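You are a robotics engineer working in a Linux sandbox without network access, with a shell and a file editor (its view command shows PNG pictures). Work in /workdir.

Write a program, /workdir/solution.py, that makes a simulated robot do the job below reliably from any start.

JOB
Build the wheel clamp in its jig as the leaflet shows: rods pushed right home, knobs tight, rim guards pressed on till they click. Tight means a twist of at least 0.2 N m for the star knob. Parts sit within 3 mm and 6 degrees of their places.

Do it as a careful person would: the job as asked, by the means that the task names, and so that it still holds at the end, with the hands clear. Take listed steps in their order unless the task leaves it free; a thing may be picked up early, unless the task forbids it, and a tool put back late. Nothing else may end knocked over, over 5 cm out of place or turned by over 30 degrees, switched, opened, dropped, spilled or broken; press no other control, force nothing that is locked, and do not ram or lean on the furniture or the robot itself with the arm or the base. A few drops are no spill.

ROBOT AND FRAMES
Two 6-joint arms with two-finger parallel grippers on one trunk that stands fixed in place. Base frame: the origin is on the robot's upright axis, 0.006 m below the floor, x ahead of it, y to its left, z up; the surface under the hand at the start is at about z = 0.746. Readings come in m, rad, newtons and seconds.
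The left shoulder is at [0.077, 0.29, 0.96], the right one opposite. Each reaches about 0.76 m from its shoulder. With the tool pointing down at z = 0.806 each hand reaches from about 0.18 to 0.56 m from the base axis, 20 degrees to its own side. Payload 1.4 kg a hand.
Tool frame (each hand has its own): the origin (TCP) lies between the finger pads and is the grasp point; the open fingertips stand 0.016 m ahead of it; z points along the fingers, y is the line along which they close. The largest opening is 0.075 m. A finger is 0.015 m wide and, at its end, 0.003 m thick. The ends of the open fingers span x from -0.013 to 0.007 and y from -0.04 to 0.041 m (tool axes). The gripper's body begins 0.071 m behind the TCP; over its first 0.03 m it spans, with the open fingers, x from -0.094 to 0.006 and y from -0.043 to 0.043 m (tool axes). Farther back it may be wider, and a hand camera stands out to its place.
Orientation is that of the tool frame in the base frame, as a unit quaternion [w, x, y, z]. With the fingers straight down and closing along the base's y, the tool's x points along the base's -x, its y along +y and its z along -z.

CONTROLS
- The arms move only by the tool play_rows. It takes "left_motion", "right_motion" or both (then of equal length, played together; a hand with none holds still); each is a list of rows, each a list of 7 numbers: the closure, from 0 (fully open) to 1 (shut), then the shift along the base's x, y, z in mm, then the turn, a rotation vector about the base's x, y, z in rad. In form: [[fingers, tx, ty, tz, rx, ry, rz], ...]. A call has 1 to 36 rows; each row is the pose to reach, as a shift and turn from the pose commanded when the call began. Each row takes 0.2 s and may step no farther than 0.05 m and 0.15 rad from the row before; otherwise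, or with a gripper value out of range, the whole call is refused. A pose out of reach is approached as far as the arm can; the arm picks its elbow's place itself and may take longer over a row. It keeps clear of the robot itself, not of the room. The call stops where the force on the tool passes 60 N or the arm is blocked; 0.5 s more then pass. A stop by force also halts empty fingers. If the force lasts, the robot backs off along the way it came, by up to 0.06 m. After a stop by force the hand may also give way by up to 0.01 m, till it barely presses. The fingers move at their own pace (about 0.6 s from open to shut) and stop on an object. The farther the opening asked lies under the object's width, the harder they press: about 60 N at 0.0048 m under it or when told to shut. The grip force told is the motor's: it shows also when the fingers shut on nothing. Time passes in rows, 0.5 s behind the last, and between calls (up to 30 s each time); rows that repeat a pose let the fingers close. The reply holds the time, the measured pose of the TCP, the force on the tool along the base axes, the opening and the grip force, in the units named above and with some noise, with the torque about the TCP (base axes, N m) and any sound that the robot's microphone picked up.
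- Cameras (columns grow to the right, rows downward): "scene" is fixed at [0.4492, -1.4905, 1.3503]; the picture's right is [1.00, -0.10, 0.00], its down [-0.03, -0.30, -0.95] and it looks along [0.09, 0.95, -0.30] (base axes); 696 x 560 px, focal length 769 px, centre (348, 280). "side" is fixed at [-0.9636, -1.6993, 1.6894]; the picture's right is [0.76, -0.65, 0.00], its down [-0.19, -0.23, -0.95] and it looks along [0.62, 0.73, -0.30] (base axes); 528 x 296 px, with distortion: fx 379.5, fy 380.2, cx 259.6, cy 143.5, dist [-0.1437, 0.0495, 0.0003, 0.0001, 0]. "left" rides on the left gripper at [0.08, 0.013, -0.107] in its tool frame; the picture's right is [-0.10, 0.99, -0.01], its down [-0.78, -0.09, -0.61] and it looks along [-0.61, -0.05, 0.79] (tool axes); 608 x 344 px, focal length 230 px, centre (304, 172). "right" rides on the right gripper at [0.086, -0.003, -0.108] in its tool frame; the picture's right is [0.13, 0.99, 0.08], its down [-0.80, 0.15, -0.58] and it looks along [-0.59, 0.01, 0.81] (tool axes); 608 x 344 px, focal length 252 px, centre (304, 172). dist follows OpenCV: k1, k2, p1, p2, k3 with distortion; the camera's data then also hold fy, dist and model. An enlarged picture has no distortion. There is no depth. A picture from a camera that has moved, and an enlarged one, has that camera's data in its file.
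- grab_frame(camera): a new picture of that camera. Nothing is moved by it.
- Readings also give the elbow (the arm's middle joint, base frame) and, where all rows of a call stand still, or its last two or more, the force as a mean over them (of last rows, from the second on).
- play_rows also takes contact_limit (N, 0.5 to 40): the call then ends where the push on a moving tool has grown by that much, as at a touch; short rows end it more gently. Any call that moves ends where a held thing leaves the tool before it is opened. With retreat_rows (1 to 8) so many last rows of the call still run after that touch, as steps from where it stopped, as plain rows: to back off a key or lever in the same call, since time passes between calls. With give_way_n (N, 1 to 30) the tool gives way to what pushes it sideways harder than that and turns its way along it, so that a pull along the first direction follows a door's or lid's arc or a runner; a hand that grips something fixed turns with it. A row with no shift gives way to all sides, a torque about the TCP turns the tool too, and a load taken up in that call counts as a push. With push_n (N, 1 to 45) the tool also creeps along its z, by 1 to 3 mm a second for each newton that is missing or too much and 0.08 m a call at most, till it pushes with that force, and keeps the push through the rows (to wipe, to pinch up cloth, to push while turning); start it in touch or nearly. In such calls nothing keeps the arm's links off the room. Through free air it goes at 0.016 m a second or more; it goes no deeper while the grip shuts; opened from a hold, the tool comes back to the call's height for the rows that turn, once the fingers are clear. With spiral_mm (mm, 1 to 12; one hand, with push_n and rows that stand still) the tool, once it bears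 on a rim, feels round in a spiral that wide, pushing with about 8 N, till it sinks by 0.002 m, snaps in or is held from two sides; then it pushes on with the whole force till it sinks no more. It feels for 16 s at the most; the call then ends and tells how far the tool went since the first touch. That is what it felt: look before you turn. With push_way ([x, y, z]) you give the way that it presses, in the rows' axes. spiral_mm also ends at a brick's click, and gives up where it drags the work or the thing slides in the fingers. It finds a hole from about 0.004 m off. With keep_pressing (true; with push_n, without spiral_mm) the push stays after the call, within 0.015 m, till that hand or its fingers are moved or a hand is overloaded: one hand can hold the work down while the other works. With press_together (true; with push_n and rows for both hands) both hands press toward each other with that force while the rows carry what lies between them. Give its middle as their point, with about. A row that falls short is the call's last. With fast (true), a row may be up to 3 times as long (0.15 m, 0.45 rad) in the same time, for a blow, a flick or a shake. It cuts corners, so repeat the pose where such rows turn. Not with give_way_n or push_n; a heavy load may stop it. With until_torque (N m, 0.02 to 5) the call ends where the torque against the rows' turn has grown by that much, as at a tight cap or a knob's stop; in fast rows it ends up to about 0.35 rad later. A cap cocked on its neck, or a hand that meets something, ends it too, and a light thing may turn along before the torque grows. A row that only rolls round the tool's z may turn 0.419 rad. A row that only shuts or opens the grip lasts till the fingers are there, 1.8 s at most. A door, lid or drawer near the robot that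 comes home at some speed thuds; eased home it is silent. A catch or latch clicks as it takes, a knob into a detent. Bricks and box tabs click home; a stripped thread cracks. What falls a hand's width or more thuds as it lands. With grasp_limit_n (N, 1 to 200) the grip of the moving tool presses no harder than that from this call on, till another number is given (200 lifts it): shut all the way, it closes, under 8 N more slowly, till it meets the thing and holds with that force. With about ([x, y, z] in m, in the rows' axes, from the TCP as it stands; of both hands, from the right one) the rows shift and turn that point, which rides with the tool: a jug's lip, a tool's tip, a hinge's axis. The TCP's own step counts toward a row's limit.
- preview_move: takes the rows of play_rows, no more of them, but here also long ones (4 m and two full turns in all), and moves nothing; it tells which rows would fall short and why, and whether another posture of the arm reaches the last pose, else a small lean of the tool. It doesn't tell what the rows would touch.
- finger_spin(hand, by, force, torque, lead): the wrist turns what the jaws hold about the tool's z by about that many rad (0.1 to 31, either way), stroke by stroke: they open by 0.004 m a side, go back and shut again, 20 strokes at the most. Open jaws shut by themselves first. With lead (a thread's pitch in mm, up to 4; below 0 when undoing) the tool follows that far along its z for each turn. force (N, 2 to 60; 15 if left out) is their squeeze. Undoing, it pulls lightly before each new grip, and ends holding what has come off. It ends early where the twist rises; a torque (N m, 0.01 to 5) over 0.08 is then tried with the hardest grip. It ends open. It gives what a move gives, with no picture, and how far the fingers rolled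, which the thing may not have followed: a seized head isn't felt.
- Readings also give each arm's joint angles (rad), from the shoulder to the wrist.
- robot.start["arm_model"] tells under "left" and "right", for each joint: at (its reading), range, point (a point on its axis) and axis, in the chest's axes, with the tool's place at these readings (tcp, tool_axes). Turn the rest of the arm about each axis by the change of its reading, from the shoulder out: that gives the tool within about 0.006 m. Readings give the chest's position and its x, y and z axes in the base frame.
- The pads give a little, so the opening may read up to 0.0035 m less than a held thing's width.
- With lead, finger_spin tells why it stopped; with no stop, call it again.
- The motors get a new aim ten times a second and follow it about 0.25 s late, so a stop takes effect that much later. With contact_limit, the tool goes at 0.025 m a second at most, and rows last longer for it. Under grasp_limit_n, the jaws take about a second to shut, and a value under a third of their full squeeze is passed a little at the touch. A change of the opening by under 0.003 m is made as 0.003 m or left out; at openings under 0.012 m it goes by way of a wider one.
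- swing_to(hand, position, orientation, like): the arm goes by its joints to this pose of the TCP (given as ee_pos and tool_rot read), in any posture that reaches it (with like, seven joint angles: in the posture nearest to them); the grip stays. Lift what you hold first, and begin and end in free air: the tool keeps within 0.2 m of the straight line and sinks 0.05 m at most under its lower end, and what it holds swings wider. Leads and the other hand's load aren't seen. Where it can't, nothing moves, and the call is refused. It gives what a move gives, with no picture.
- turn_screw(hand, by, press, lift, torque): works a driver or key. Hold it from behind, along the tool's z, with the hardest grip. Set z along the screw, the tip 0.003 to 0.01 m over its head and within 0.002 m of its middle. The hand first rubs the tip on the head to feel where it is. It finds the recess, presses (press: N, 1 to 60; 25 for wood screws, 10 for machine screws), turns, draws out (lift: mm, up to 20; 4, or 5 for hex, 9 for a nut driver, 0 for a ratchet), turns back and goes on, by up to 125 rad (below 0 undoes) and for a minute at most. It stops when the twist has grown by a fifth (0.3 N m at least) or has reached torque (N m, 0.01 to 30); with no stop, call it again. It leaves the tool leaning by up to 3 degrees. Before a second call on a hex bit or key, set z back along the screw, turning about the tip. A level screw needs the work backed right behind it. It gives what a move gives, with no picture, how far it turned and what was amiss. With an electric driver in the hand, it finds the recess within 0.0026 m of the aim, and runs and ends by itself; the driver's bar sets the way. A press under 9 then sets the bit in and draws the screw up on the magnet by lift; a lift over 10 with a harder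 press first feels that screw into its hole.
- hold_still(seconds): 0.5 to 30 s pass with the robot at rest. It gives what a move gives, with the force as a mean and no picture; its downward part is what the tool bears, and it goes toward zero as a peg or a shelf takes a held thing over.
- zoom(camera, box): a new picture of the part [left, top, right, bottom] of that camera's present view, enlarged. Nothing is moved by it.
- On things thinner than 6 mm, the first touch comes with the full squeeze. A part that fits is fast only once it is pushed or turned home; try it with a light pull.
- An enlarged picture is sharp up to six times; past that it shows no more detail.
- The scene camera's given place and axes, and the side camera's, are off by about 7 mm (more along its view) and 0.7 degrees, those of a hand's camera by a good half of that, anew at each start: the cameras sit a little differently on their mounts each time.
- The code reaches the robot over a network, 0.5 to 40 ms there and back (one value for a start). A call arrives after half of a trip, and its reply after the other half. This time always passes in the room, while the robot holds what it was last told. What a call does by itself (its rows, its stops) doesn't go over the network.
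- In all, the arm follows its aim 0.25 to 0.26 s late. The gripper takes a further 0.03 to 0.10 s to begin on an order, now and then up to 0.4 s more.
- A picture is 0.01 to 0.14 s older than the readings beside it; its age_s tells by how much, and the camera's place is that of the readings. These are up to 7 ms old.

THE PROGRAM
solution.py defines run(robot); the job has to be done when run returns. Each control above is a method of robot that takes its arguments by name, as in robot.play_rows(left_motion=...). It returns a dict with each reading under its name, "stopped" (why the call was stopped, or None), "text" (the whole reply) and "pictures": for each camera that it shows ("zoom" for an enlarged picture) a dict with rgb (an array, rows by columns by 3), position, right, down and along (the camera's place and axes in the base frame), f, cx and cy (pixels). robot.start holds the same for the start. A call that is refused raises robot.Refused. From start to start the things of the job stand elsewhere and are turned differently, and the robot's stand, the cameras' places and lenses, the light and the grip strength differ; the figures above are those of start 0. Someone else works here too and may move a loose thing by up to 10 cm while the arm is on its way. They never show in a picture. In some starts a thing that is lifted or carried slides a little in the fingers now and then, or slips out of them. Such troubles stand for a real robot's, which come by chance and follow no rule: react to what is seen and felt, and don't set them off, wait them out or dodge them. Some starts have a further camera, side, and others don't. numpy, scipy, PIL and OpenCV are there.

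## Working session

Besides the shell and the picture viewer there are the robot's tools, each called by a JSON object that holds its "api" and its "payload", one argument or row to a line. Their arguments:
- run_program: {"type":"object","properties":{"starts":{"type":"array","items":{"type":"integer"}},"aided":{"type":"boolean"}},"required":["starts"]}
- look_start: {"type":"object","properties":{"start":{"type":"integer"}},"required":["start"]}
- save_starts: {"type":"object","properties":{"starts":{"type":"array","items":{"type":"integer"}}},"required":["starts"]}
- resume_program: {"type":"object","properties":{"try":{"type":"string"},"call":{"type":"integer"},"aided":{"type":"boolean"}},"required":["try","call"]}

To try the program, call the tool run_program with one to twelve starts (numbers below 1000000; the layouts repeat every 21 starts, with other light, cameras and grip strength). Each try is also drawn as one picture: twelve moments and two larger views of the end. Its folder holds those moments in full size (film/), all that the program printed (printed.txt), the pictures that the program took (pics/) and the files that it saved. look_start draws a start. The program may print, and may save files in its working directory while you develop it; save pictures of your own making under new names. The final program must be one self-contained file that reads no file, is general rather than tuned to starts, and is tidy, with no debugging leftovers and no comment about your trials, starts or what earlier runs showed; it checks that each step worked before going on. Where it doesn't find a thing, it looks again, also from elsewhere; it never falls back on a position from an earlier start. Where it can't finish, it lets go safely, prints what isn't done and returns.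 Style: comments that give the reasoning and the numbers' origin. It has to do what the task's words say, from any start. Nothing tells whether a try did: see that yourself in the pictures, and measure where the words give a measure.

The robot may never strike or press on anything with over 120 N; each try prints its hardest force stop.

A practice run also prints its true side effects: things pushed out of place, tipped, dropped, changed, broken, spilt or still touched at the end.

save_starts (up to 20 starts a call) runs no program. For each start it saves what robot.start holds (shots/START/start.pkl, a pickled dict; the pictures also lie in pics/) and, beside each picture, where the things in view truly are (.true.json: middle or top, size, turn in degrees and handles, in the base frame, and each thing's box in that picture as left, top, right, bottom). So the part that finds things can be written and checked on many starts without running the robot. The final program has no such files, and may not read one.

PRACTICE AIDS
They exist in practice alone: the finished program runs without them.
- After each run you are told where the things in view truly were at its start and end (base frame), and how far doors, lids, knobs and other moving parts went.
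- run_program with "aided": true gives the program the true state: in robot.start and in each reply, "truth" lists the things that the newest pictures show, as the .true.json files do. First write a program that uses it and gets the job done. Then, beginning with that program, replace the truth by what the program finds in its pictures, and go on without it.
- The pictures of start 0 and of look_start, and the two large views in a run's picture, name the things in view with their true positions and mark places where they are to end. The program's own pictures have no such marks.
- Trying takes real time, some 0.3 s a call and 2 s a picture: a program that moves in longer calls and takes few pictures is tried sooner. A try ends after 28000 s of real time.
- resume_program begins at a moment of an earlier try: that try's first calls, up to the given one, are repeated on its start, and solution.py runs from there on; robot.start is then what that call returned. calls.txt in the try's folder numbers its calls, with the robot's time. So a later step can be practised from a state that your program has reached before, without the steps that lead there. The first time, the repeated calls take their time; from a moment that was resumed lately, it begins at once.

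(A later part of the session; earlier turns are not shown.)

```bash
cd /workdir && cat src/80_plan.py
```

```text
# ---------------------------------------------------------------------------------------------
# Planning. A part can go from one place to another if one arm can hold it in the same grip at
# both. Where no grip serves, it is set down on the way, to be taken anew or by the other hand.
# ---------------------------------------------------------------------------------------------

HOVER = 40.0  # mm over a grip, from where the hand goes straight down
SPARE = (14.0, 7.0)  # how much wider than a part the fingers open: as a rule, and in a tight spot
ROD_HELD = 135.0  # mm of a rod that are pushed in before it is let go: it then lies in two brackets
IN_THE_WAY = 12.0  # the cost of having to move another part first; one move costs about 3
TOO_TIGHT = 1000.0
SMALL_PARTS = ('star knob', 'clamp claw', 'rim guard')  # those that come after the rods
# How far a part may lean when it is let go and still fall onto the intended face: about half
# the angle at which it would tip over.
LEANS = {'rim guard': (0, -10, 10, -20, 20), 'star knob': (0, -8, 8)}


def upwards(T):
    """The way up from a spot; close to the robot's stand it leans away from that."""
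    return EZ + np.clip((STAND_HALF[0] + 45 - T[0, 3]) / HOVER, 0, 0.6) * EX


def way_out(tool):
    """The way in which open fingers come off a part: up, unless one of them lies under it."""
    return -tool[:3, 2] if abs(tool[2, 1]) > 0.7 else upwards(tool)


class Place:
    """A pose for a part, with the shifts from it that the part passes on its way there."""
    fussy = 1  # how much an upright hand and an easy reach are worth
    twins = None  # the turns in which the part may lie there, if not just those that look alike
    awkward_arm = None  # one that should bring the part only if the other cannot

    def __init__(self, T, way=None, leans=(0,)):
        self.T, self.way, self.leans = T, way or (HOVER * upwards(T), 0 * EZ), leans


class Seat(Place):
    """A part's place in the clamp. It goes `depth` mm into or onto the part in the seat `host`."""
    fussy = 3

    def __init__(self, label, name, T, host, depth, way=None):
        super().__init__(T, way or ((depth + 15) * EZ, 0 * EZ))
        self.label, self.name, self.host, self.depth = label, name, host, depth
        self.thing, self.firm, self.done = None, False, False  # firm: pushed or turned to its stop

    def take(self, thing):
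        self.thing, thing.seat = thing, self


def make_seats(bench):
    """The leaflet's steps, in its order. Far holes come first: the hand leans over the near ones."""
    def on(host, x=0.0, y=0.0, z=0.0):
        return (host.T if host else bench.jig.T) @ at(*np.array([x, y, z]) * bench.scale)

    scale, along = bench.scale, bench.jig.T[:3, 1]
    end, carriage, slider = seats = [
        Seat(name, name, on(None, y=y, z=POCKET_FLOOR), None, (POCKET_TOP - POCKET_FLOOR) * scale)
        for name, y in POCKET_Y.items()]
    sides = (('far', 1), ('near', -1))
    depth = (POCKET_Y[end.name] - POCKET_Y[slider.name] + 2 * HALF_WIDTH[end.name]) * scale
    for word, side in sides:
        T = on(end, side * BORE_X, HALF_WIDTH[end.name] - ROD_HALF, BORE_Z) @ spin(0, 90 * DEG)
        seats.append(Seat(f'{word} guide rod', 'guide rod', T, slider, depth,
                          (-(depth + 15) * along, (ROD_HELD - depth) * along)))
        # The arm at the jig's closed end would lie across the other hand's sight of the rod.
        seats[-1].awkward_arm = max(bench.arms, key=lambda arm: arm.base[:3, 3] @ along)
    for host in (carriage, slider):
        seats.append(Seat(f'star knob of the {host.name}', 'star knob', on(host, z=BRACKET_TOP), host,
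                          (STUD_TOP - BRACKET_TOP) * scale))
        seats[-1].twins = turns(36)
    claws = [Seat(f'{word} claw of the {host.name}', 'clamp claw',
                  on(host, x=side * EAR_HOLE_X, z=BRACKET_TOP - CLAW_PIN), host, CLAW_PIN * scale)
             for word, side in sides for host in (end, slider)]
    return seats + claws + [Seat(f'rim guard on the {claw.label}', 'rim guard', on(claw, z=CLAW_SHOULDER),
                                 claw, (CLAW_LENGTH - CLAW_SHOULDER) * scale) for claw in claws]


def short_of(values, wanted, least):
    """A cost that rises from 0 at `wanted` to 1 at `least`. A little below that will do for a
    part that is in the hand already, but not for a plan."""
    share = np.maximum((wanted - values) / (wanted - least), 0)
    return share * np.select([share > 1.3, share > 1], [np.inf, TOO_TIGHT], 1)


def reach_costs(arm, tools, place):
    """How awkward these tool poses are for an arm, all along its way to a place."""
    tilt = np.arccos(np.clip(-tools[..., 2, 2], -1, 1))
    costs = np.where(tilt < 72 * DEG, 0, np.inf)
    for shift in place.way:
        k = costs < np.inf
        costs[k] = np.maximum(costs[k], short_of(arm.joints(shifted(tools[k], shift), 1)[1], 0.3, 0.04))
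    leaning = (tilt / (50 * DEG)) ** 2 + (tilt / (56 * DEG)) ** 6
    return (2 + place.fussy) * costs + place.fussy * leaning + 40 * (arm is place.awkward_arm)


def room_costs(bench, arm, thing, tools, gap):
    """How tight it is for the hand at these poses round a thing. Fingertips may come right down
    on what is fixed, and within 2.5 mm of its sides. The rest of the hand should keep well clear
    of it, and nothing may touch a loose part."""
    balls, others = hand_balls(gap, arm.mount), bench.but(thing)
    fingers = balls[:, 2] > -55
    fixed, loose = ([other for other in others if other.movable == flag] for flag in (False, True))
    body = np.minimum(bench.clearance(tools, balls[~fingers], fixed), bench.motor_clearance(arm, tools))
    return (short_of(bench.clearance(shifted(tools, 2.5 * EZ), balls[fingers], fixed), 6, 2.5) + 2 * short_of(body, 14, 1)
            + np.minimum(2 * short_of(bench.clearance(tools, balls, loose, False), 15, 4), IN_THE_WAY))


def sight_costs(bench, arm, thing, tools):
    """A cost for those poses in which something stands between the camera and the fingertips."""
    line = np.pad(np.linspace(arm.mount[:3, 3], PAD, 16)[2:-2], ((0, 0), (0, 1)))
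    return 8 * (bench.clearance(tools, line, [other for other in bench.but(thing) if not other.loose], False) < 2)


def best_tools(bench, arm, thing, place, grips):
    """For each grip, the best tool pose at a place, its cost, and how wide to open there."""
    tools, leaning = poses_at(thing.kind, place, grips.poses)
    bound = reach_costs(arm, tools, place) + bench.mishap_costs(tools) + leaning[:, None] + grips.costs / 2
    costs, gaps = np.full(bound.shape, np.inf), np.zeros(bound.shape)
    rank = bound.argsort(0).argsort(0)
    # Room is slow to work out, so poses are tried in order of promise till none can do better.
    for first, last in ((0, 1), (1, 4), (4, 12), (12, 40)):
        for (extra, spare), width in itertools.product(enumerate(SPARE), set(grips.widths)):
            k = (rank >= first) & (rank < last) & (bound + extra + 0.7 < costs.min(0)) & (grips.widths == width)
            if k.any():
                there = shifted(tools[k], place.way[-1])
                new = bound[k] + extra + room_costs(bench, arm, thing, there, width + spare)
                new += sight_costs(bench, arm, thing, there)
                gaps[k] = np.where(new < costs[k], width + spare, gaps[k])
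                costs[k] = np.minimum(new, costs[k])
    best = costs.argmin(0), np.arange(len(grips.poses))
    return tools[best], costs[best], gaps[best]


def poses_at(kind, place, grips):
    """Tool poses for each grip (second axis) and each way that a part may lie or lean at a place."""
    twins = kind.twins if place.twins is None else place.twins
    lying = (place.T @ twins)[:, None] + np.zeros_like(grips)
    middle, floor = apply(place.T, kind.middle), apply(place.T, kind.shape.corners)[:, 2].min()
    poses = []
    for lean in place.leans:
        T = lying.copy()
        if lean:
            axes = (lying @ grips)[..., :3, 1].reshape(-1, 3)
            R = Rotation.from_rotvec(axes * lean * DEG).as_matrix().reshape(*T.shape[:2], 3, 3)
            T[..., :3, :] = R @ shifted(T, -middle)[..., :3, :]
            lowest = (T[..., 2, :3] @ kind.shape.corners[::3].T).min(-1) + T[..., 2, 3]
            T[..., :3, 3] += middle * [1, 1, 0] + (floor - lowest)[..., None] * EZ
        poses.append(T @ grips)
    return np.vstack(poses), np.repeat(np.abs(place.leans) / 15, len(twins))


class Grasps:
    """For each arm and each grip, the best tool pose at a place, its cost and its opening."""

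    def __init__(self, bench, thing, place, grips=None):
        self.place, self.grips = place, grips or thing.kind.grips
        self.tools, self.costs, self.gaps = map(np.array, zip(*(
            best_tools(bench, arm, thing, place, self.grips) for arm in bench.arms)))


class Move:
    """One carry of a thing, as the first of those that cost `cost` in all. With no end given, it
    is laid wherever that is easiest once it is in the hand."""

    def __init__(self, bench, thing, start, end=None, cost=None):
        costs = start.costs + (end.costs if end else 0)
        a, g = np.unravel_index(costs.argmin(), costs.shape)
        self.thing, self.arm, self.place = thing, bench.arms[a], end and end.place
        self.cost, self.gap = costs.min() if cost is None else cost, start.gaps[a, g]
        self.pick, self.put = start.tools[a, g], end and end.tools[a, g]
        self.rough, self.drags = start.grips is thing.kind.rough, start.grips is thing.kind.drags

    def room(self, bench, other):
        """How far another thing stays from the hand and from what it carries."""
        def leaving(tool):
            tools = np.array([shifted(tool, share * HOVER * way_out(tool)) for share in (0, 0.5, 1)])
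            return bench.clearance(tools, hand, [other], False).min()

        hand = hand_balls(self.gap, self.arm.mount)
        if self.place is None:
            return leaving(self.pick)
        path = np.array([shifted(self.put, shift) for shift in np.linspace(*self.place.way, 20)])
        return min(leaving(self.pick), bench.clearance(path, self.laden, [other], False).min(), leaving(path[-1]))

    @property
    def laden(self):
        return np.vstack([hand_balls(self.gap, self.arm.mount), self.thing.kind.balls(inv(self.pick) @ self.thing.T)])

    def blocker(self, bench):
        return next((other for other in bench.but(self.thing) if other.movable and self.room(bench, other) < 3.9), None)


def free_places(bench, thing, rests, waiting=None):
    """Places on the mat, well clear of everything, of the way that the rods have to go, and of
    the move that is `waiting` for this thing to make room. Those near both arms come first."""
    grid = np.stack(np.meshgrid(range(100, 900, 10), range(-800, 801, 10), [bench.table + 3], indexing='ij'), -1)
    spots, kind = grid.reshape(-1, 3), thing.kind
    room = np.min([bench.on_mat(spots) / 2.5] + [other.distance(spots, 150) for other in bench.but(thing)], 0)
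    if thing.name in SMALL_PARTS and any(seat.name == 'guide rod' and not seat.done for seat in bench.seats):
        across, along, _ = apply(inv(bench.jig.T), spots).T
        room = np.minimum(room, np.maximum(np.abs(across) - 75, along))
    far = np.sort([np.linalg.norm((spots - arm.base[:3, 3])[:, :2], axis=1) for arm in bench.arms], 0)
    places = []
    for rest in rests:
        rest = at(*-apply(rest, kind.middle)[:2]) @ rest
        for lying in spin(2, heading(bench.jig.T[:3, 0]) + np.arange(0, kind.period(rest), 45 * DEG)) @ rest:
            steps = np.unique(np.round(kind.balls(lying)[:, :2] / 10).astype(int) @ [grid.shape[1], 1])
            least = room.take(np.arange(len(spots))[:, None] + steps, mode='clip').min(1)
            merits = np.where((least > 12) & (far[0] < 620), np.minimum(least, 45) - far[1] / 15, -np.inf)
            for _ in range(12):
                if merits.max() > -np.inf:
                    spot = spots[merits.argmax()]
                    merits[np.linalg.norm(spots - spot, axis=1) < 80] = -np.inf
                    T = shifted(lying, spot - 3 * EZ)
                    if (bench.clearance(T[None], kind.balls(), bench.but(thing), False)[0] > 8
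                            and (not waiting or waiting.room(bench, Thing(kind, T)) > 15)):
                        places.append(Place(T, leans=LEANS.get(thing.name, (0,))))
    return places


def carry_costs(starts, ends):
    """The cost of one carry from each of the starts to each of the ends."""
    first, last = (np.array([grasps.costs.ravel() for grasps in some]) for some in (starts, ends))
    here, there = (np.array([grasps.place.T[:3, 3] for grasps in some]) for some in (starts, ends))
    return 3 + (first[:, None] + last).min(2) + np.linalg.norm(here[:, None] - there, axis=2) / 500


def square_moves(bench, things, seat, waiting):
    """First moves in a square grip: straight to the seat, or if that is hard by way of other places."""
    starts = {thing: Grasps(bench, thing, Place(thing.T)) for thing in things}
    goals = {thing: Grasps(bench, thing, seat) for thing in things} if seat else {}
    moves = [Move(bench, thing, starts[thing], goal, carry_costs([starts[thing]], [goal])[0, 0])
             for thing, goal in goals.items()]
    thing, kind = min(things, key=lambda thing: starts[thing].costs.min()), things[0].kind
    for rests, enough in ((kind.rests[:1], 9), (kind.rests, 25)):
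        if min((move.cost for move in moves), default=np.inf) < enough or starts[thing].costs.min() >= TOO_TIGHT:
            break
        places = free_places(bench, thing, rests, waiting)
        if not places:
            continue
        puts = [Grasps(bench, thing, place) for place in places]
        if seat is None:
            onward = 2 * np.array([cost_when_due(bench, thing, place.T) for place in places])
        else:
            picks = [Grasps(bench, thing, Place(place.T)) for place in places] if kind.name in LEANS else puts
            onward, between = carry_costs(picks, [goals[thing]])[:, 0], carry_costs(picks, puts)
            for _ in range(3):
                onward = np.minimum(onward, (between + onward).min(1))
        totals = carry_costs([starts[thing]], puts)[0] + onward
        moves.append(Move(bench, thing, starts[thing], puts[totals.argmin()], totals.min()))
    return moves


def pinned(bench, thing):
    """Whether a thing lies under another, such as a bracket's ear, and cannot go straight up."""
    lifted = np.array([shifted(thing.T, height * EZ) for height in range(30, 100, 10)])
    return bench.clearance(lifted, thing.kind.balls(), [other for other in bench.things if other.seat], False).min() < 3


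def ways_from_under(bench, thing):
    """Free shifts, first up and then sideways, after which a thing can go right up; short ones first.
    It is raised just off the ground, or else to between the rack's top and the brackets' ears."""
    ways = []
    for way in np.vstack([circle(length, rise, 12) for rise in (5, 24) for length in (20, 35, 50)]):
        path = np.array([shifted(thing.T, way * [share, share, 1]) for share in (0.1, 0.4, 0.7, 1)])
        if (bench.clearance(path, thing.kind.balls(), bench.but(thing), False).min() > 1
                and not any(pinned(bench, Thing(thing.kind, T)) for T in path[2:])):
            ways.append(way)
    return ways


def when_due(bench, thing):
    """The bench as it will be when a part's turn comes, with the clamp built that far."""
    turn = max(k for k, seat in enumerate(bench.seats) if seat.name == thing.name)
    later = copy.copy(bench)
    later.things = ([other for other in bench.things if not other.kind.part]
                    + [Thing(bench.kinds[seat.name], seat.T, seat) for seat in bench.seats[:turn]])
    return later


def cost_when_due(bench, thing, T):
    """How hard a part would be to take from this pose when its turn comes."""
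    later = when_due(bench, thing)
    return TOO_TIGHT if pinned(later, Thing(thing.kind, T)) else Grasps(later, thing, Place(T)).costs.min()


def aim_drag(bench, move):
    """Choose the way in which a thing is slid, or a rod rolled, to where it is easier to take.
    False if that way is barred, or no grip serves at its end either."""
    def taking(way):
        return min(Grasps(bench, thing, Place(shifted(thing.T, way)), grips).costs.min() + extra
                   for grips, extra in ((thing.kind.grips, 0), (thing.kind.rough, 10)) if len(grips.poses))

    def room(way):
        path = np.array([shifted(move.pick, share * way) for share in np.linspace(0, 1, 9)])
        return bench.clearance(path, move.laden, [other for other in bench.things if not other.loose], False)

    def barred(way):
        off_mat = min(bench.on_mat(thing.corners).min(), 15) - bench.on_mat(thing.corners + way).min()
        return max(min(room(way)[0], 3) - room(way).min(), off_mat, 0)

    def dislike(way):
        return (min(taking(way), 50) + 30 * pinned(bench, Thing(thing.kind, shifted(thing.T, way))) - room(way).mean()
                + 100 * barred(way) - 100 * min(move.arm.joints(shifted(move.pick, way))[1], 0.6))

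    thing = move.thing
    ways = unit(np.cross(thing.T[:3, 2], [EZ, -EZ])) if thing.name == 'guide rod' else circle(1, 0, 16)
    # A knob should come so near that it is within reach even if it falls over.
    lengths = (80, 55, 30) if thing.name == 'star knob' else (40, 25, 15)
    way = min((length * way for length in lengths for way in ways), key=dislike)
    move.place, move.put = Place(shifted(thing.T, way), (-way, 0 * EZ)), shifted(move.pick, way)
    return taking(way) < TOO_TIGHT and barred(way) < 2


def plan(bench, things, seat=None, waiting=None):
    """The first move of the easiest way to get one of the things to the seat, or just aside."""
    for thing in things:
        thing.T = grounded(bench, thing.kind, thing.T, thing.middle + EZ)
    kind = things[0].kind
    free = [thing for thing in things if not pinned(bench, thing) or ways_from_under(bench, thing)]
    free = free or ([] if len(kind.drags.poses) else things)
    moves = square_moves(bench, free, seat, waiting) if free else []
    for some, grips in ((free, kind.rough), (things, kind.drags)):
        if len(grips.poses) and not any(move.cost < TOO_TIGHT for move in moves):
            moves += [Move(bench, thing, Grasps(bench, thing, Place(thing.T), grips)) for thing in some]
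    if not any(move.cost < np.inf for move in moves):
        raise Lost(things[0], 'lies where no grip serves')
    best = min(moves, key=lambda move: move.cost)
    if best.drags and not aim_drag(bench, best):
        # Then a grip that is only a little too tight is the better try.
        return min(moves, key=lambda move: move.cost + 5 * TOO_TIGHT * move.drags)
    return best
```

```bash
cd /workdir && cat src/85_handle.py src/95_run.py
```

```text
# ---------------------------------------------------------------------------------------------
# Handling. Every grip and every approach is measured again by the hand's camera from close by,
# because only things seen in one picture are known against each other to tenths of a mm.
# ---------------------------------------------------------------------------------------------

def check_grip(arm):
    """The thinnest thing that is ever held is a stud of 6 mm."""
    if arm.gap < 2.5:
        thing, arm.load = arm.load, None
        raise Lost(thing, 'is not between the fingers')


def fit_hold(bench, arm, view, askew=False):
    """Measure how the load sits in the fingers. It can only slide and turn between the pads,
    unless it was taken askew. It seldom does, so a fit that has it so must be clearly the better one."""
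    def fit_near(guess):
        starts = [found for trial in trials for found in slide(shape, turned(guess, trial * DEG, pad), view, 10, 2, others)]
        starts = [(guess, 0), (guess, 2)] + [(T, 2) for _, T in sorted(starts, key=rating)[-3:]]
        return max((refine(shape, T, [view], prior, others, level, guess, far_bias=2.5) for T, level in starts),
                   key=lambda fit: fit.score - 0.02 * min(np.abs(apply(fit.T - guess, shape.corners)).max(), 4))

    check_grip(arm)
    if arm.load.name == 'guide rod':
        return
    shape, tool = arm.load.shape, arm.tool
    askew = askew or arm.load.name in POCKET_Y and abs(arm.hold[1, 1]) < math.cos(4 * DEG)
    believed, pad = tool @ arm.hold, apply(tool, PAD)
    others = bench.hulls(arm.load, pad)
    shift, turn = ((4, 4, 4), (20, 10, 20)) if askew else ((3, 0.3, 3), (0.7, 6, 0.7))
    prior = spread(shift, np.array(turn) * DEG, tool[:3, :3], pad - believed[:3, 3])
    trials = [a * tool[:3, 1] for a in range(-24, 25, 4)] + [a * EZ for a in range(-32, 33, 4) if askew]
    fit = fit_near(believed)
    if askew and arm.load.name in POCKET_Y:
        squared = turned(arm.hold, arc(arm.hold[:3, 1], np.sign(arm.hold[1, 1]) * EY), PAD)
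        fit = max(fit, fit_near(tool @ shifted(squared, -squared[1, 3] * EY)), key=lambda fit: fit.score)
    if arm.load.name == 'star knob' and fit.score < 1.5 * FOUND:
        fit = max(fit, fit_near(believed @ spin(2, 30 * DEG)), key=lambda fit: fit.score)
    if fit.score < 1.2 * FOUND:
        sunk = max((fit_near(shifted(believed, -drop * EZ)) for drop in (6, 12, 18)), key=lambda fit: fit.score)
        fit = sunk if sunk.score > fit.score + 0.1 else fit
    view.log['fits'].append((arm.load.name, fit.T))  #D
    P('  hold %.2f' % fit.score, fit.count, tw(lever(PAD - arm.hold[:3, 3]) @ twist_to(arm.hold, inv(tool) @ fit.T)), 'gap %.1f' % arm.gap)  #D
    if fit.score > FOUND:
        arm.hold = inv(tool) @ fit.T
    arm.load.T = tool @ arm.hold


def grasp(bench, move):
    """Close the fingers on a thing as planned. False if it lies otherwise than the plan assumed."""
    arm, thing = move.arm, move.thing
    grip, thing.origin = inv(thing.T) @ move.pick, Place(thing.T)
    bench.park(bench.other(arm))
    arm.opening = move.gap
    hover = shifted(move.pick, HOVER * way_out(move.pick))
    bench.travel(arm, hover)
    view = arm.look(thing.corners, 17)
    found = locate(bench, thing, [view], 14)
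    if found and thing.name == 'guide rod':
        # From above neither its ends nor its height show, and taken off centre it would droop.
        found = inspect_rod(bench, thing, [arm], [view])
    if not found:
        raise Lost(thing, 'is gone from its place')
    change = twist_to(move.pick, thing.T @ grip)
    if norm(change[:2]) > 7 or abs(change[2]) > 6 or norm(change[3:]) > 6 * DEG:
        return False
    if thing.name == 'guide rod':
        bench.travel(arm, hover)
    for height in (14,) if move.drags else (14, 0):
        arm.settle(shifted(thing.T @ grip, height * way_out(move.pick)))
        locate(bench, thing, [arm.look(thing.corners, 8)], 4)
    arm.settle(thing.T @ grip)
    if move.drags:
        return True
    if move.rough and thing.name == 'guide rod':
        # Nearly shut, leaning fingers can go deeper before one of them meets the table.
        arm.set_gap(2 * ROD_RADIUS * bench.scale + 2)
        lower(arm, arm.tool[2, 3] - 4.5, 4)
    # The full squeeze would shoot a light part out of a poor grip, or before it has settled.
    arm.set_gap(0, 12)
    if not (move.rough and thing.name in SMALL_PARTS or thing.name == 'star knob' and abs(thing.T[2, 2]) < 0.9):
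        arm.set_gap(0)
    arm.load, arm.hold, arm.clicked = thing, inv(grip), False
    check_grip(arm)
    return True


def take_up(bench, arm):
    """Lift the load; from under something, by a sidestep that also leaves the hand 3 mm."""
    def room(way):
        shifts = [*np.linspace(way * EZ, way, 4), *np.linspace(way, way + HOVER * EZ, 5)]
        return min(bench.leeway(arm, np.array([shifted(arm.tool, shift) for shift in shifts])).min(), 3)

    ways = ways_from_under(bench, arm.load) if pinned(bench, arm.load) else []
    if ways:
        way = max(ways, key=room)
        arm.shift(way * EZ, 6)
        arm.shift(way * [1, 1, 0], 6)
    arm.shift(HOVER * upwards(arm.tool), 8)


def lower(arm, height, lag=7.0):
    """Go down till the tool is at this height or trails its aim by `lag` mm, which takes about as
    many newtons, but five times that close to the shoulder; friction alone accounts for up to 4 mm
    or 8 N. Returns how far it is left above."""
    while True:
        above, behind = arm.tool[2, 3] - height, arm.reading[2, 3] - arm.aim[2, 3]
        P('    lower above %.1f behind %.1f' % (above, behind), arm.force, (arm.reading - arm.aim)[:2, 3])  #D
        if above < 0.3 or max(behind, arm.force[2] - 8) > lag:
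            return above
        arm.shift(-min(max(above, 1.5), lag + 1.5 - behind) * EZ, 4)


def let_go(arm, gap):
    arm.load = None
    arm.set_gap(gap)
    arm.shift(HOVER * way_out(arm.tool), 8)


def present_grip(arm):
    """The pads give, so a part is about 2 mm wider than the opening reads."""
    return Grips([(0, arm.gap + 2, [inv(arm.hold)])])


def way_to_hold(bench, arm, place):
    """The best tool pose that has the load at a place, as it is now held, and the opening there."""
    tools, costs, gaps = best_tools(bench, arm, arm.load, place, present_grip(arm))
    if costs[0] == np.inf:
        raise Trouble(f'the {arm.load.name} cannot be put down as it is held')
    return tools[0], gaps[0]


def carry(bench, arm, place, shift):
    """Take the load to a place but for `shift`, and see there whether it has slid. Returns the
    tool's pose for the load being at the place, and how wide the fingers may open there."""
    bench.travel(arm, shifted(way_to_hold(bench, arm, place)[0], shift))
    fit_hold(bench, arm, arm.look(arm.load.corners, 12))
    tool, gap = way_to_hold(bench, arm, place)
    if norm(twist_to(arm.tool, tool)[3:]) > 6 * DEG:
        bench.travel(arm, shifted(tool, shift))
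    return tool, gap


def easiest_place(bench, arm, waiting=None):
    """Where the load is best laid as it is now held, so that it is easy to take again."""
    thing = arm.load
    costs = [(best_tools(bench, arm, thing, place, present_grip(arm))[1][0] + norm((place.T - thing.T)[:3, 3]) / 200, place)
             for place in free_places(bench, thing, thing.kind.rests, waiting)]
    costs = [(cost + cost_when_due(bench, thing, place.T), place)
             for cost, place in sorted(costs, key=rating)[:12]]
    return min([(TOO_TIGHT, thing.origin)] + costs, key=rating)[1]


def put_down(bench, arm, place):
    thing = arm.load
    tool, gap = carry(bench, arm, place, 20 * EZ)
    arm.settle(shifted(tool, 7 * EZ), 1.5, 2, 3)
    lower(arm, tool[2, 3] - 3, 4.5)
    thing.T = shifted(place.T, (thing.middle - apply(place.T, thing.kind.middle)) * [1, 1, 0])
    let_go(arm, gap)
    # Whether a rod has stayed shows only from the side, and is seen to when it is taken again.
    if thing.name != 'guide rod' and not locate(bench, thing, [arm.look(thing.corners, 20)], 18, fresh=True):
        raise Lost(thing, 'did not stay where it was put')


def drag(bench, move):
    """Slide a thing that lies between the open fingers."""
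    arm, thing, way = move.arm, move.thing, -move.place.way[0]
    P('DRAG', way)  #D
    if thing.name == 'guide rod':
        # The fingers go as low as they can and only cage it: shut, they would ride up on it.
        lower(arm, bench.table + 19, 4)
        arm.push(shifted(arm.tool, 1.5 * EZ), 0 * EZ)
        arm.set_gap(2 * ROD_RADIUS * bench.scale + 1)
    else:
        arm.set_gap(0, 8)
    end = shifted(arm.tool, way)
    arm.shift(way, 6)
    arm.settle(end, 3, 3, square=5 * DEG)
    P('  dragged', arm.gap, arm.force); arm.look(thing.corners, 20)  #D
    thing.T = shifted(thing.T, way)
    # The upper finger has to come well off a knob's top, or it would pull the knob over.
    let_go(arm, 44 if thing.name == 'star knob' else move.gap)
    if not locate(bench, thing, [arm.look(thing.corners, 20)], 18, fresh=True):
        raise Lost(thing, 'did not follow the fingers')


def perform(bench, move, waiting=None):
    """Carry out a move. True if it leaves the part in the hand, ready for its seat."""
    arm = move.arm
    P('move', move.thing.name, move.thing.middle.round(), arm.side, '%.1f' % move.cost, '%.0f' % (angle(move.pick[:3, 2], -EZ) / DEG), *(('%.0f' % (angle(move.put[:3, 2], -EZ) / DEG), 'to', getattr(move.place, 'label', move.place.T[:3, 3].round())) if move.place else ['ROUGH']))  #D
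    if not grasp(bench, move):
        return False
    if move.drags:
        return drag(bench, move)
    take_up(bench, arm)
    fit_hold(bench, arm, arm.look(move.thing.corners, 12), askew=move.rough)
    if not isinstance(move.place, Seat):
        put_down(bench, arm, move.place or easiest_place(bench, arm, waiting))
    return arm.load is not None


def make_room(bench, move):
    """Lay aside a part that stands in the way of a move, or one that is in its way in turn.
    False if there is none."""
    blocker = move.blocker(bench)
    if blocker:
        move.thing.waiting = True
        try:
            aside = plan(bench, [blocker], waiting=move)
            if not make_room(bench, aside):
                perform(bench, aside, move)
        finally:
            move.thing.waiting = False
    return blocker is not None


def bring(bench, seat):
    """Get a part for this seat into a hand, held so that it can be built in."""
    for _ in range(12):
        move = plan(bench, [thing for thing in bench.things if thing.loose and thing.name == seat.name], seat)
        if not make_room(bench, move) and perform(bench, move):
            return move.arm
    raise Trouble(f'no {seat.name} could be brought')


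def see_host(bench, seat, view, host=None):
    """How the thing that takes this seat's part appears shifted in a view, as a transform. Where a
    guard covers its claw's tip, or leaves few of its edges in sight, the claw's bracket serves."""
    host, spot = host or (seat.host.thing if seat.host else bench.jig), seat.T[:3, 3]
    others = bench.hulls(host, host.middle)
    prior = spread(1.5, 0.3 * DEG, pivot=spot - host.T[:3, 3])
    starts = [host.T] + [T for _, T in slide(host.shape, host.T, view, 6, 1, others, 2)]
    fit = max((refine(host.shape, T, [view], prior, others, believed=host.T) for T in starts), key=lambda fit: fit.score)
    if host.name == 'clamp claw' and (seat.thing or fit.count < 60 or fit.score < FOUND):
        return see_host(bench, seat, view, host.seat.host.thing)
    view.log['fits'].append((host.name, fit.T))  #D
    P('  host %.2f' % fit.score, fit.count, tw(lever(spot - host.T[:3, 3]) @ twist_to(host.T, fit.T)), host.name[:5])  #D
    return fit.T @ inv(host.T) if fit.score > FOUND else np.eye(4)


def offer(bench, arm, seat, home, short=0.0):
    """Steer the load by sight to 2.5 mm over the mouth of its seat, and `short` mm from there
    towards the camera. Returns the tool's pose for the load being home."""
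    thing = arm.load
    for attempt, height in enumerate([6, 3] + 9 * [2.5]):
        view = arm.look(np.vstack([thing.corners, circle(24) + seat.T[:3, 3]]), 4)
        fit_hold(bench, arm, view)
        goal = see_host(bench, seat, view) @ home
        back = unit((view.eye - goal[:3, 3]) * [1, 1, 0])
        miss = twist_to(thing.T, shifted(goal, (seat.depth + height) * EZ + short * back))
        P('  miss across %.2f along %.2f' % (np.cross(miss[:3], back)[2], -miss[:3] @ back), tw(miss)[2:])  #D
        sideways = abs(np.cross(miss[:3], back)[2])
        if height < 3 and sideways < 0.45 and norm(miss[:2]) < 1 and abs(miss[2]) < 3 and norm(miss[3:]) < 2 * DEG:
            break
        arm.shift(0.75 * miss, about=thing.T[:3, 3])
        # Friction may keep it from getting any nearer, but a slip in the fingers is worth more tries.
        if attempt > 5 and norm(miss[3:]) < 3 * DEG:
            break
    return goal @ inv(arm.hold)


def insert(bench, arm, seat, enough):
    """Start a round part `enough` mm into its seat. Pictures tell left and right to 0.2 mm but
    distance only to 1 mm, so it lands short and slides on, lightly, till it drops in. Returns the
    tool's height for the part being home, and how wide the fingers may open there."""
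    tool, gap = carry(bench, arm, seat, seat.way[0])
    home = tool @ arm.hold
    for short in (1, 0, 2, -1, 0.5, 3, -2):
        tool = offer(bench, arm, seat, home, short)
        ready, mouth = arm.aim, shifted(tool @ arm.hold, seat.depth * EZ)[:3, 3]
        onward = unit((mouth - (tool @ arm.mount)[:3, 3]) * [1, 1, 0])
        for slide_on, sink in ((0, arm.load.T[2, 3] - mouth[2] + 2), (2, 2), (0.5, 2), (0, 2), (0, 2), (0, 2)):
            arm.shift(slide_on * onward - sink * EZ, 1.5)
            off = arm.load.T[:3, 3] - mouth
            P('  @ %.2f %.2f %.2f' % (np.cross(off, onward)[2], off @ onward, off[2]), 'behind %.1f' % (arm.reading - arm.aim)[2, 3], arm.force)  #D
            if norm(off[:2]) > 4 or off[2] < 1.5 - enough:
                break
        # Once it has caught, leaning fingers jam it sideways; a push straight down frees it, or
        # else one that circles a little.
        for force in [-5.5 * EZ, -7 * EZ, *circle(2, -7, 4)] if off[2] < -1.5 else ():
            arm.push(arm.tool, force)
            off = arm.load.T[:3, 3] - mouth
            P('  @ %.2f %.2f %.2f' % (np.cross(off, onward)[2], off @ onward, off[2]), 'pushed', arm.force)  #D
            if arm.clicked or off[2] < -enough and norm(off[:2]) < 7:
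                return tool[2, 3], gap
            if norm(off[:2]) > 7:
                break
        P('MISSED')  #D
        arm.shift(twist_to(arm.aim, shifted(ready, 8 * EZ)))
    raise Trouble(f'the {seat.label} does not go on')


# ---------------------------------------------------------------------------------------------
# The job as a whole, and getting back on track after a slip or a part that someone has moved.
# ---------------------------------------------------------------------------------------------

def free_hands(bench):
    """Take off all force, lift the hands, and lay down whatever they still hold."""
    for arm in bench.arms:
        if arm.lag > 7:
            arm.push(arm.tool, 0 * EZ)
        if arm.load and arm.load.loose:
            with contextlib.suppress(Trouble):
                arm.shift(0.75 * HOVER * upwards(arm.tool))
                fit_hold(bench, arm, arm.look(arm.load.corners, 20))
                put_down(bench, arm, easiest_place(bench, arm))
        if arm.load:
            # As a last resort it is let down onto whatever lies under it.
            arm.load.lost |= arm.load.loose
            with contextlib.suppress(Trouble):
                lower(arm, bench.table, 5)
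            let_go(arm, arm.gap + SPARE[0])
        elif arm.tool[2, 3] < bench.table + 130:
            let_go(arm, arm.opening or arm.gap + SPARE[0])


def find_lost(bench):
    for thing in [thing for thing in bench.things if thing.lost]:
        bench.things.remove(thing)
        if thing.seat:
            thing.seat.thing, thing.seat.firm = None, False
        seek(bench, thing.kind, thing.middle)
    restock(bench)


def fetch_early(bench, tried):
    """For far parts the hand has to come in low, which it can only do while the jig is empty."""
    find_lost(bench)
    for thing in [thing for thing in bench.things if thing.name in SMALL_PARTS] * 6:
        if sum(norm(thing.middle - spot) < 20 for spot in tried) < 6 and cost_when_due(bench, thing, thing.T) > 4:
            tried.append(thing.middle)
            move = plan(bench, [thing])
            if not make_room(bench, move):
                perform(bench, move)


def build_in(bench, seat):
    place, finish = STEPS[seat.name]
    arm = None
    find_lost(bench)
    if seat.thing is None:
        arm = bring(bench, seat)
        place(bench, arm, seat)
    finish(bench, seat, arm)
    seat.done = True
    ckpt(bench, seat.label)  #D


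def review(bench):
    """Pressing on the guards can rock the clamp, so see that both its ends still sit in the jig."""
    for seat in bench.seats:
        if seat.name in ('end bracket', 'sliding bracket') and seen_rise(bench, seat, None) > HOME:
            seat.done = False
            raise Trouble('the clamp has come up out of its jig')


def persist(tries, step, bench, *arguments):
    """Do a step; if anything at all goes wrong in it, free the hands and begin it again."""
    for attempt in range(tries):
        try:
            if attempt:
                free_hands(bench)
            return step(bench, *arguments)
        except Exception as trouble:
            P('TROUBLE', trouble if isinstance(trouble, Trouble) else traceback.format_exc()); ckpt(bench, 'trouble')  #D
            if attempt == tries - 1:
                raise
            print(f'Trying again: {trouble}')
            bench.mishaps += [arm.tool for arm in bench.arms]


def run(robot):
    bench = Bench(robot)
    try:
        persist(3, calibrate, bench)
        persist(3, take_stock, bench)
        bench.seats = make_seats(bench)
        ckpt(bench, 'stock')  #D
        with contextlib.suppress(Trouble):
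            persist(10, fetch_early, bench, [])
        ckpt(bench, 'early')  #D
        for seat in bench.seats:
            persist(8, build_in, bench, seat)
        persist(2, review, bench)
        print('The clamp is built.')
    except Exception as trouble:
        left = [seat.label for seat in bench.seats if not seat.done] or ['the whole clamp']
        print(f'Stopped: {trouble}. Not done: {", ".join(left)}.')
            free_hands(bench)
    for arm in bench.arms:
        with contextlib.suppress(Trouble, robot.Refused):
            bench.park(arm)
```

```bash
cd /workdir && cat src/65_search.py src/68_locate.py
```

```text
# ---------------------------------------------------------------------------------------------
# Finding things. Wide pictures from several places are pooled in a grid of cells over the bench;
# colour there says where to try a shape, and its edges decide whether it is there.
# ---------------------------------------------------------------------------------------------

CELL = 3.0
SHELVES = {'jig': PLATE_TOP, 'holder': 7.4, 'rack': 12.7}  # what else a part may lie on, and how high
FARTHEST = 820  # mm from an arm's base: no part of a thing whose middle lies beyond that is in reach
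LAYERS = np.arange(2.0, 120, 6)  # heights over the table
RED, WARM, BLUE, DARK, SHINY, PALE, BRASS, MAT = range(8)
COLOURS = {'sliding bracket': WARM, 'rim guard': RED, 'head carriage': BLUE, 'end bracket': DARK,
           'star knob': DARK, 'holder': DARK, 'rack': DARK, 'guide rod': SHINY, 'clamp claw': SHINY,
           'leaflet': PALE}


def tints(view):
    """Brightness, greenness and warmth, as logarithms: a colour cast only adds to them."""
    if 'tints' not in view.cache:
        r, g, b = cv2.split(np.log(cv2.GaussianBlur(view.rgb, (0, 0), 0.8).astype(np.float32) + 8))
        view.cache['tints'] = np.dstack([g, g - (r + b) / 2, r - b])
    return view.cache['tints']


def tints_at(view, points, others=()):
    x, y = np.round(view.project(points[view.sees(points, others)])).astype(int).T
    return tints(view)[y, x]


def palette_of(bench, views):
    """The tints in which a camera shows the mat, which covers most of the ground round the jig,
    and how much less green than that a pixel has to be to count as grey."""
    ground = apply(bench.jig.T, list(itertools.product(range(-200, 201, 20), range(-600, 501, 20), [0])))
    samples = np.vstack([tints_at(view, ground) for view in views])
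    grey, green = np.percentile(samples[:, 1], (5, 40))
    mat = np.median(samples[samples[:, 1] >= green], 0)
    return mat, 0.5 * max(mat[1] - grey, 0.14)


def colour_masks(view):
    """Which pixels are of which colour; the last layer holds all that the hand leaves in sight."""
    mat, to_grey = view.arm.palette
    light, green, warmth = cv2.split(tints(view) - mat)
    red, warm, blue = warmth / 2 - green > 0.9, warmth > 0.7, warmth < -0.6
    brass = (warmth > 0.5) & (warmth / 2 - green < 0.65)  # as warm as orange, but half as red
    plain = ~warm & ~blue
    neutral = plain & ((green < -to_grey) | (light < -0.8))
    # Polished steel mirrors the mat; it shows only by standing out from what is round it.
    smooth = cv2.GaussianBlur(view.rgb, (0, 0), 0.8)
    around = cv2.medianBlur(smooth, 21)
    shiny = cv2.absdiff(smooth, around).max(2) > 4 + 0.07 * around[..., 1]
    shiny = plain & (cv2.morphologyEx(shiny.astype(np.uint8), cv2.MORPH_CLOSE, np.ones((5, 5))) > 0)
    masks = np.dstack([red, warm, blue, neutral & (light < 0), shiny, neutral & (light >= 0), brass,
                       (np.abs(warmth) < 0.3) & ~neutral, np.ones_like(warm)]).astype(np.uint8)
    hand = np.zeros(warm.shape, np.uint8)
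    for hull in view.blockers:
        cv2.fillConvexPoly(hand, cv2.convexHull(view.project(apply(view.T, hull.points)).astype(np.int32)), 1)
    masks[cv2.dilate(hand, np.ones((9, 9))) > 0] = 0
    return masks


def inner_points(shape):
    return np.array([hull.centre + share * (corner - hull.centre) for hull in shape.hulls
                     for corner in hull.points[::len(hull.points) // 8] for share in (0.2, 0.6)])


def off_colour(view, shape, T, others):
    """What to take off the score of a supposed knob, since the edges of the black fixtures can pass
    for much of its outline: no bare mat may show in it, and what is in sight of its hub is brass."""
    (mat, to_grey), (hub, *head) = view.arm.palette, (hull.moved(T, 1.5) for hull in shape.hulls)
    light, green, warmth = (tints_at(view, apply(T, inner_points(shape)), others) - mat).T
    bare = ((green > -to_grey) & (light > -0.5) & (warmth < 0.35)).sum() / max(len(light), 1)
    core = 0.7 * np.vstack(np.linspace(*np.split(hub.points[::3], 2), 5)) + 0.3 * hub.centre
    warmth = (tints_at(view, core, others + head) - mat)[:, 2]
    return 2 * max(bare - 0.03, 0) + max((warmth < 0.3).sum() / (len(warmth) + 3) - 0.4, 0)


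def footprints(kind, rest):
    """Points in a thing that lies as `rest`, points just round it, and the headings worth trying."""
    thing = Thing(kind, rest)
    low, high = thing.corners.min(0) - 12, thing.corners.max(0) + 12
    low[2], high[2] = 1, min(high[2], 75)
    points = np.random.default_rng(0).uniform(low, high, (6000, 3))
    depth = thing.distance(points, 20)
    # A third of them are taken at the far ends, which alone tell where a long thing begins.
    body, halo = (np.vstack([some[:36], some[np.argsort(-np.hypot(*some[:, :2].T))[:36:2]]])
                  for some in (points[depth < -1.5], points[(depth > 6) & (depth < 12)]))
    step = min(5 / np.hypot(*body[:, :2].T).max(), 20 * DEG)
    return body, halo, np.arange(0, kind.period(rest), step)


def clash(thing, other):
    """Whether a supposed thing lies in a known one, or is likely just the fringe of it."""
    rod = thing.name == 'guide rod'
    fringe = other.name == 'leaflet' or other.loose and other.name in POCKET_Y or rod and other.name == thing.name
    depth = other.distance(apply(thing.T, inner_points(thing.shape)), 15)
    return (depth < 0).mean() > 0.2 or fringe and (depth < (28 if rod and other.name == 'leaflet' else 14)).mean() > 0.5


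class Search:
    def __init__(self, bench, views):
        self.bench, self.views = bench, views
        self.origin = np.array([100.0, -800.0])
        grid = np.stack(np.meshgrid(np.arange(310), np.arange(534), [0], indexing='ij'), -1)[:, :, 0]
        self.cells = grid * CELL + [*self.origin, bench.table]
        sums = np.zeros((len(LAYERS), *grid.shape[:2], MAT + 2), np.float32)
        for arm in bench.arms:
            arm.palette = arm.palette or palette_of(bench, [view for view in views if view.arm is arm])
        for view in views:
            masks = colour_masks(view)
            nearness = (200 / np.linalg.norm(self.cells - view.eye, axis=2, keepdims=True)) ** 2
            nearness = nearness.astype(np.float32)
            lens = np.array([[view.f, 0, view.centre[0]], [0, view.f, view.centre[1]], [0, 0, 1]])
            ahead = ((self.cells - view.eye) @ view.T[:3, 2] > 100)[..., None]
            for layer, z in zip(sums, LAYERS):
                plane = np.array([[0, CELL, 0, 0], [CELL, 0, 0, 0], [*self.origin, bench.table + z, 1]]).T
                layer += nearness * ahead * cv2.warpPerspective(
                    masks, lens @ inv(view.T)[:3] @ plane, grid.shape[1::-1],
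                    flags=cv2.INTER_NEAREST | cv2.WARP_INVERSE_MAP)
        self.shares = np.divide(sums, sums[..., -1:] + 0.05, out=sums)

    def mat_border(self):
        mat = cv2.erode((self.shares[0, ..., MAT] > 0.7).astype(np.uint8), np.ones((5, 5)))
        _, labels, stats, _ = cv2.connectedComponentsWithStats(mat)
        largest = labels == 1 + np.argmax(stats[1:, cv2.CC_STAT_AREA])
        return ConvexHull(self.cells[largest, :2]).equations

    def index(self, points):
        return np.round((points[..., :2] - self.origin) / CELL).astype(np.int32)

    def supports(self):
        """The height over the table of whatever a loose thing could lie on, for each cell."""
        heights = np.zeros(self.cells.shape[:2], np.float32)
        hulls = [hull.moved(thing.T) for thing in self.bench.things if not thing.loose
                 for hull in thing.shape.hulls]
        for hull in sorted(hulls, key=lambda hull: hull.points[:, 2].max()):
            cv2.fillConvexPoly(heights, cv2.convexHull(self.index(hull.points)[:, ::-1].copy()),
                               hull.points[:, 2].max() - self.bench.table)
        return heights

    def guesses(self, kind, rest, allowed, count):
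        """The poses in which a thing that lies as `rest` is best filled with its colour."""
        shares, supports = self.shares[..., COLOURS[kind.name]].reshape(len(LAYERS), -1), self.supports()
        body, halo, headings = footprints(kind, rest)
        lowest = np.minimum((supports.ravel() + np.median(body[:, 2])) // 6, len(LAYERS) - 3).astype(int)
        possible = allowed.ravel() & (np.take_along_axis(shares, lowest + [[0], [2]], 0).max(0) > 0.4)
        starts = np.flatnonzero(possible)[::3 if len(headings) > 40 else 1]
        best = np.zeros((3, supports.size), np.float32)
        for turn in headings:
            points = apply(spin(2, turn), np.vstack([body, halo]))
            steps = np.round(points[:, :2] / CELL).astype(int) @ [supports.shape[1], 1]
            cells = starts[possible.take(starts[:, None] + steps[:len(body):5], mode='wrap').mean(1) > 0.75]
            under = (cells[:, None] + steps) % supports.size
            lift = supports.ravel()[under[:, :len(body)]].max(1)
            layers = np.minimum((points[:, 2] + lift[:, None] + 1) // 6, len(LAYERS) - 1).astype(int)
            filled = shares[layers, under]
            score = filled[:, :len(body)].mean(1) - 0.6 * filled[:, len(body):].mean(1) - lift / 300
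            better = score > best[0, cells]
            best[:, cells[better]] = score[better], np.full(better.sum(), turn), lift[better]
        scores, found = best[0].reshape(supports.shape), []
        while len(found) < count and scores.max() > 0.1:
            k = int(scores.argmax())
            i, j = divmod(k, scores.shape[1])
            found.append((scores[i, j], at(*self.cells[i, j] + best[2, k] * EZ) @ spin(2, best[1, k]) @ rest))
            cv2.circle(scores, (j, i), 3, 0, -1)
        return found

    def fit(self, kind, T):
        middle = apply(T, kind.middle)
        others = self.bench.hulls(near=middle)
        marks = apply(T, kind.shape.corners[::len(kind.shape.corners) // 8])
        views = sorted(self.views, key=lambda v: -v.sees(marks).mean() * v.f / norm(v.eye - middle))[:4]
        play = 2 if kind.part else 0.1  # what is not a part stands flat on the table
        fit = refine(kind.shape, T, views, spread((8, 8, play), np.array([play, play, 15]) * DEG), others, most=200)
        if kind.name == 'star knob':
            fit.score -= np.median([off_colour(view, kind.shape, fit.T, others) for view in views])
        return fit

    def hubs(self, kind, rests, allowed):
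        """Guesses for a fallen knob from its brass hub, which shows even on a black plate."""
        brass = allowed * np.max([cv2.blur(layer[..., BRASS], (3, 3)) for layer in self.shares[LAYERS < 45]], 0)
        found = []
        for _ in range(3):
            i, j = np.unravel_index(brass.argmax(), brass.shape)
            for rest in rests if brass[i, j] > 0.3 else ():
                for lying in spin(2, np.arange(0, kind.period(rest), 20 * DEG)) @ rest:
                    T = shifted(lying, self.cells[i, j] - apply(lying, kind.shape.hulls[0].centre) * [1, 1, 0])
                    rise = shelves_under(self.bench, apply(T, [kind.middle]), 1)[0] - self.bench.table
                    found.append((0.4 + brass[i, j], shifted(T, rise * EZ)))
            cv2.circle(brass, (int(j), int(i)), 8, 0, -1)
        return found

    def outlines(self, kind, count):
        """Guesses by outline alone, for a black part that stands on a black plate."""
        found = []
        for plate in [thing for thing in self.bench.things if thing.name in ('holder', 'jig')]:
            grid = [np.arange(low + 5, high, 25) for low, high in plate.shape.bounds.T[:2]]
            for spot in apply(plate.T, list(itertools.product(*grid, [SHELVES[plate.name] * self.bench.scale]))):
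                view = max(self.views, key=lambda v: v.sees(circle(30, 25, 6) + spot).mean() ** 2 * v.f / norm(v.eye - spot))
                score, T = max((found for turn in range(0, 60, 10) for found in slide(
                    kind.shape, at(*spot) @ spin(2, turn * DEG), view, 15, int(view.f > 2 * norm(view.eye - spot)))),
                    key=rating, default=(0, at(*spot)))
                found.append((score, pose(T[:3, :3], view.at_height(view.project(T[:3, 3]), spot[2]))))
        return [(0.7, T) for _, T in sorted(found, key=rating)[-count:]]

    def find(self, kind, rests, near=None):
        """Poses where a thing of this kind may be that is not yet known, the likeliest first."""
        # The mat's found border lies some 6 mm inside the true one.
        allowed = self.bench.on_mat(self.cells) > np.abs(kind.shape.bounds).max() / 8 - 12
        if kind.part:
            allowed &= np.any([np.linalg.norm((self.cells - arm.base[:3, 3])[..., :2], axis=2) < FARTHEST
                               for arm in self.bench.arms], 0)
        if near is not None:
            allowed &= np.linalg.norm(self.cells[..., :2] - near[:2], axis=2) < 170
        guesses = sorted((guess for rest in rests for guess in self.guesses(kind, rest, allowed, 120)),
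                         key=lambda guess: -guess[0])
        offered, fits = [], []
        for batch, least in ((guesses[:16], 1.0), (guesses[16:150], 0.7)):
            if kind.name == 'star knob':
                batch += self.outlines(kind, 20) if least < 1 else self.hubs(kind, rests[1:], allowed)
            for filled, T in batch:
                fit = self.fit(kind, T)
                fits.append((1.5 * fit.score + 0.75 * filled, Thing(kind, fit.T)))
            for merit, thing in sorted(fits, key=lambda fit: -fit[0]):
                if merit > least and not any(clash(thing, other) for other in self.bench.things + offered):
                    offered.append(thing)
                    thing.merit = merit  #D
                    yield thing


def levelled(kind, T):
    """A fitted pose, set flat on a face if it is within 5 degrees of that."""
    up = kind.rests[np.argmin(np.abs(kind.rests[:, 2, 2] - T[2, 2])), 2, :3]
    if abs(up[2]) < 0.9:
        twins = spin(2, [heading(T[2]) - heading(up)]) if kind.round else kind.twins
        T = max(T @ twins, key=lambda twin: twin[2, :3] @ up)
    return turned(T, arc(T[:3, :3] @ up, EZ), apply(T, kind.middle)) if angle(T[2, :3], up) < 5 * DEG else T


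def shelves_under(bench, points, within):
    """For each point, the height of the table or of a shelf that is `within` mm of being under it."""
    heights = np.full(len(points), bench.table)
    for other in bench.things:
        if other.name in SHELVES:
            top = bench.table + SHELVES[other.name] * bench.scale
            heights[other.distance(points * [1, 1, 0] + (top - 2) * EZ, 10) < within] = top
    return heights


def grounded(bench, kind, T, eye):
    """A fitted pose, moved along the line of sight onto what the thing lies on. Far from the jig,
    where the arms were measured, a camera's height is off by up to 4 mm."""
    middle = apply(T, kind.middle)
    if kind.name == 'guide rod':
        # Pictures give its height only to some 8 mm, but it lies as low as its supports allow.
        level, along = unit(T[:3, 2] * [1, 1, 0]), np.linspace(*kind.shape.bounds[:, 2], 61)
        slopes = np.linspace(-0.1, 0.1, 101)
        lows = (shelves_under(bench, middle + along[:, None] * level, -1) - slopes[:, None] * along).max(1)
        rises, most = lows.min(keepdims=True) + kind.shape.bounds[1, 0] - middle[2], 11
        resting = turned(T, arc(T[:3, 2], unit(level + slopes[lows.argmin()] * EZ)), middle)
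    else:
        levels = np.r_[bench.table, shelves_under(bench, kind.balls(T)[:, :3], 1)]
        rises, most, resting = levels - apply(T, kind.shape.corners)[:, 2].min(), 6, T
    rise, sight = rises[np.abs(rises).argmin()], unit(eye - middle)
    if abs(rise) > most and rises[0] < 0:
        return T
    return shifted(resting, rise * (sight / sight[2] if sight[2] > 0.6 else EZ))


def right_way_round(bench, T, view):
    """The end bracket's outline is the same both ways round. On one long side it has steel caps,
    which are far brighter than the black face, and on the other bores, which are darker."""
    def brightness(points):
        points = [(side * x, face * HALF_WIDTH['end bracket'], BORE_Z + z) for x, z, _ in points for side in (-1, 1)]
        pixels = view.project(apply(T, np.array(points) * bench.scale))
        x, y = np.clip(np.round(pixels), 0, view.size - 1).astype(int).T
        return view.rgb[y, x].mean() + 8

    face = np.sign((view.eye - T[:3, 3]) @ T[:3, 1])
    return (brightness(circle(3) + BORE_X * EX) > 1.25 * brightness(circle(3) + 12 * EX)) == (face > 0)


def best_fit(bench, thing, views, reach, fresh=False):
    """The best fit of a thing within `reach` mm of where it is believed to be. With `fresh`, its
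    height is not known well, and a small one may also lie on another face."""
    kind, middle, view = thing.kind, thing.middle, views[0]
    others = bench.hulls(thing, middle)
    prior = spread((0.6 * reach, 0.6 * reach, 6 if fresh else 2.5), np.array([1.5, 1.5, 15]) * DEG)
    if kind.name == 'guide rod':
        fits = [fit_rod(kind.shape, thing.T, views, prior, reach, others)]
    else:
        sight = unit(middle - view.eye)
        poses = [shifted(turned(thing.T, turn * reach * DEG * EZ, middle), depth * reach * sight)
                 for depth in (-0.8, -0.4, 0, 0.4, 0.8) for turn in (-0.4, 0, 0.4)]
        for rest in kind.rests if fresh and kind.name not in POCKET_Y else ():
            rest = at(*-apply(rest, kind.middle)[:2]) @ rest
            headings = spin(2, np.arange(0, kind.period(rest), 12 * DEG))
            poses += list(at(*middle[:2], thing.corners[:, 2].min()) @ headings @ rest)
        starts = sorted((found for T in poses for found in slide(kind.shape, T, view, reach, 2, others, 2)), key=rating)
        fits = [refine(kind.shape, refine(kind.shape, T, views, prior, others, 2).T, views, prior, others, 2, T)
                for T in [thing.T] + [T for _, T in starts[-9:]]]
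        # The coarse stage can mistake one ring of a round part for the next, so one fit skips it.
        fits.append(refine(kind.shape, thing.T, views, prior, others))
    if kind.name == 'star knob':
        for fit in fits:
            fit.score -= off_colour(view, kind.shape, fit.T, others)
    fit = max(fits, key=lambda fit: fit.score)
    fit.T = levelled(kind, fit.T)
    if kind.round:
        fit.T[:3, :3] = rot(arc(thing.T[:3, 2], fit.T[:3, 2])) @ thing.T[:3, :3]
    for view in views: view.log['fits'].append((thing.name, fit.T))  #D
    P('  locate', thing.name, '%.2f' % fit.score, fit.count, tw(twist_to(thing.T, fit.T)), 'dz %.1f' % (fit.T - grounded(bench, kind, fit.T, view.eye))[2, 3], terr(Thing(kind, fit.T)))  #D
    return fit


def locate(bench, thing, views, reach, fresh=False):
    """Measure the pose of a thing; False if it is not there. Steel that mirrors the mat has faint
    edges, so less proof is asked of a claw that is right where it was."""
    fit = best_fit(bench, thing, views, reach, fresh)
    unmoved = thing.name == 'clamp claw' and norm((apply(fit.T, thing.kind.middle) - thing.middle)[:2]) < 5
    if fit.score < FOUND * (0.65 if unmoved else 1):
        return False
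    thing.T = grounded(bench, thing.kind, fit.T, views[0].eye) if fresh else fit.T
    return True
```

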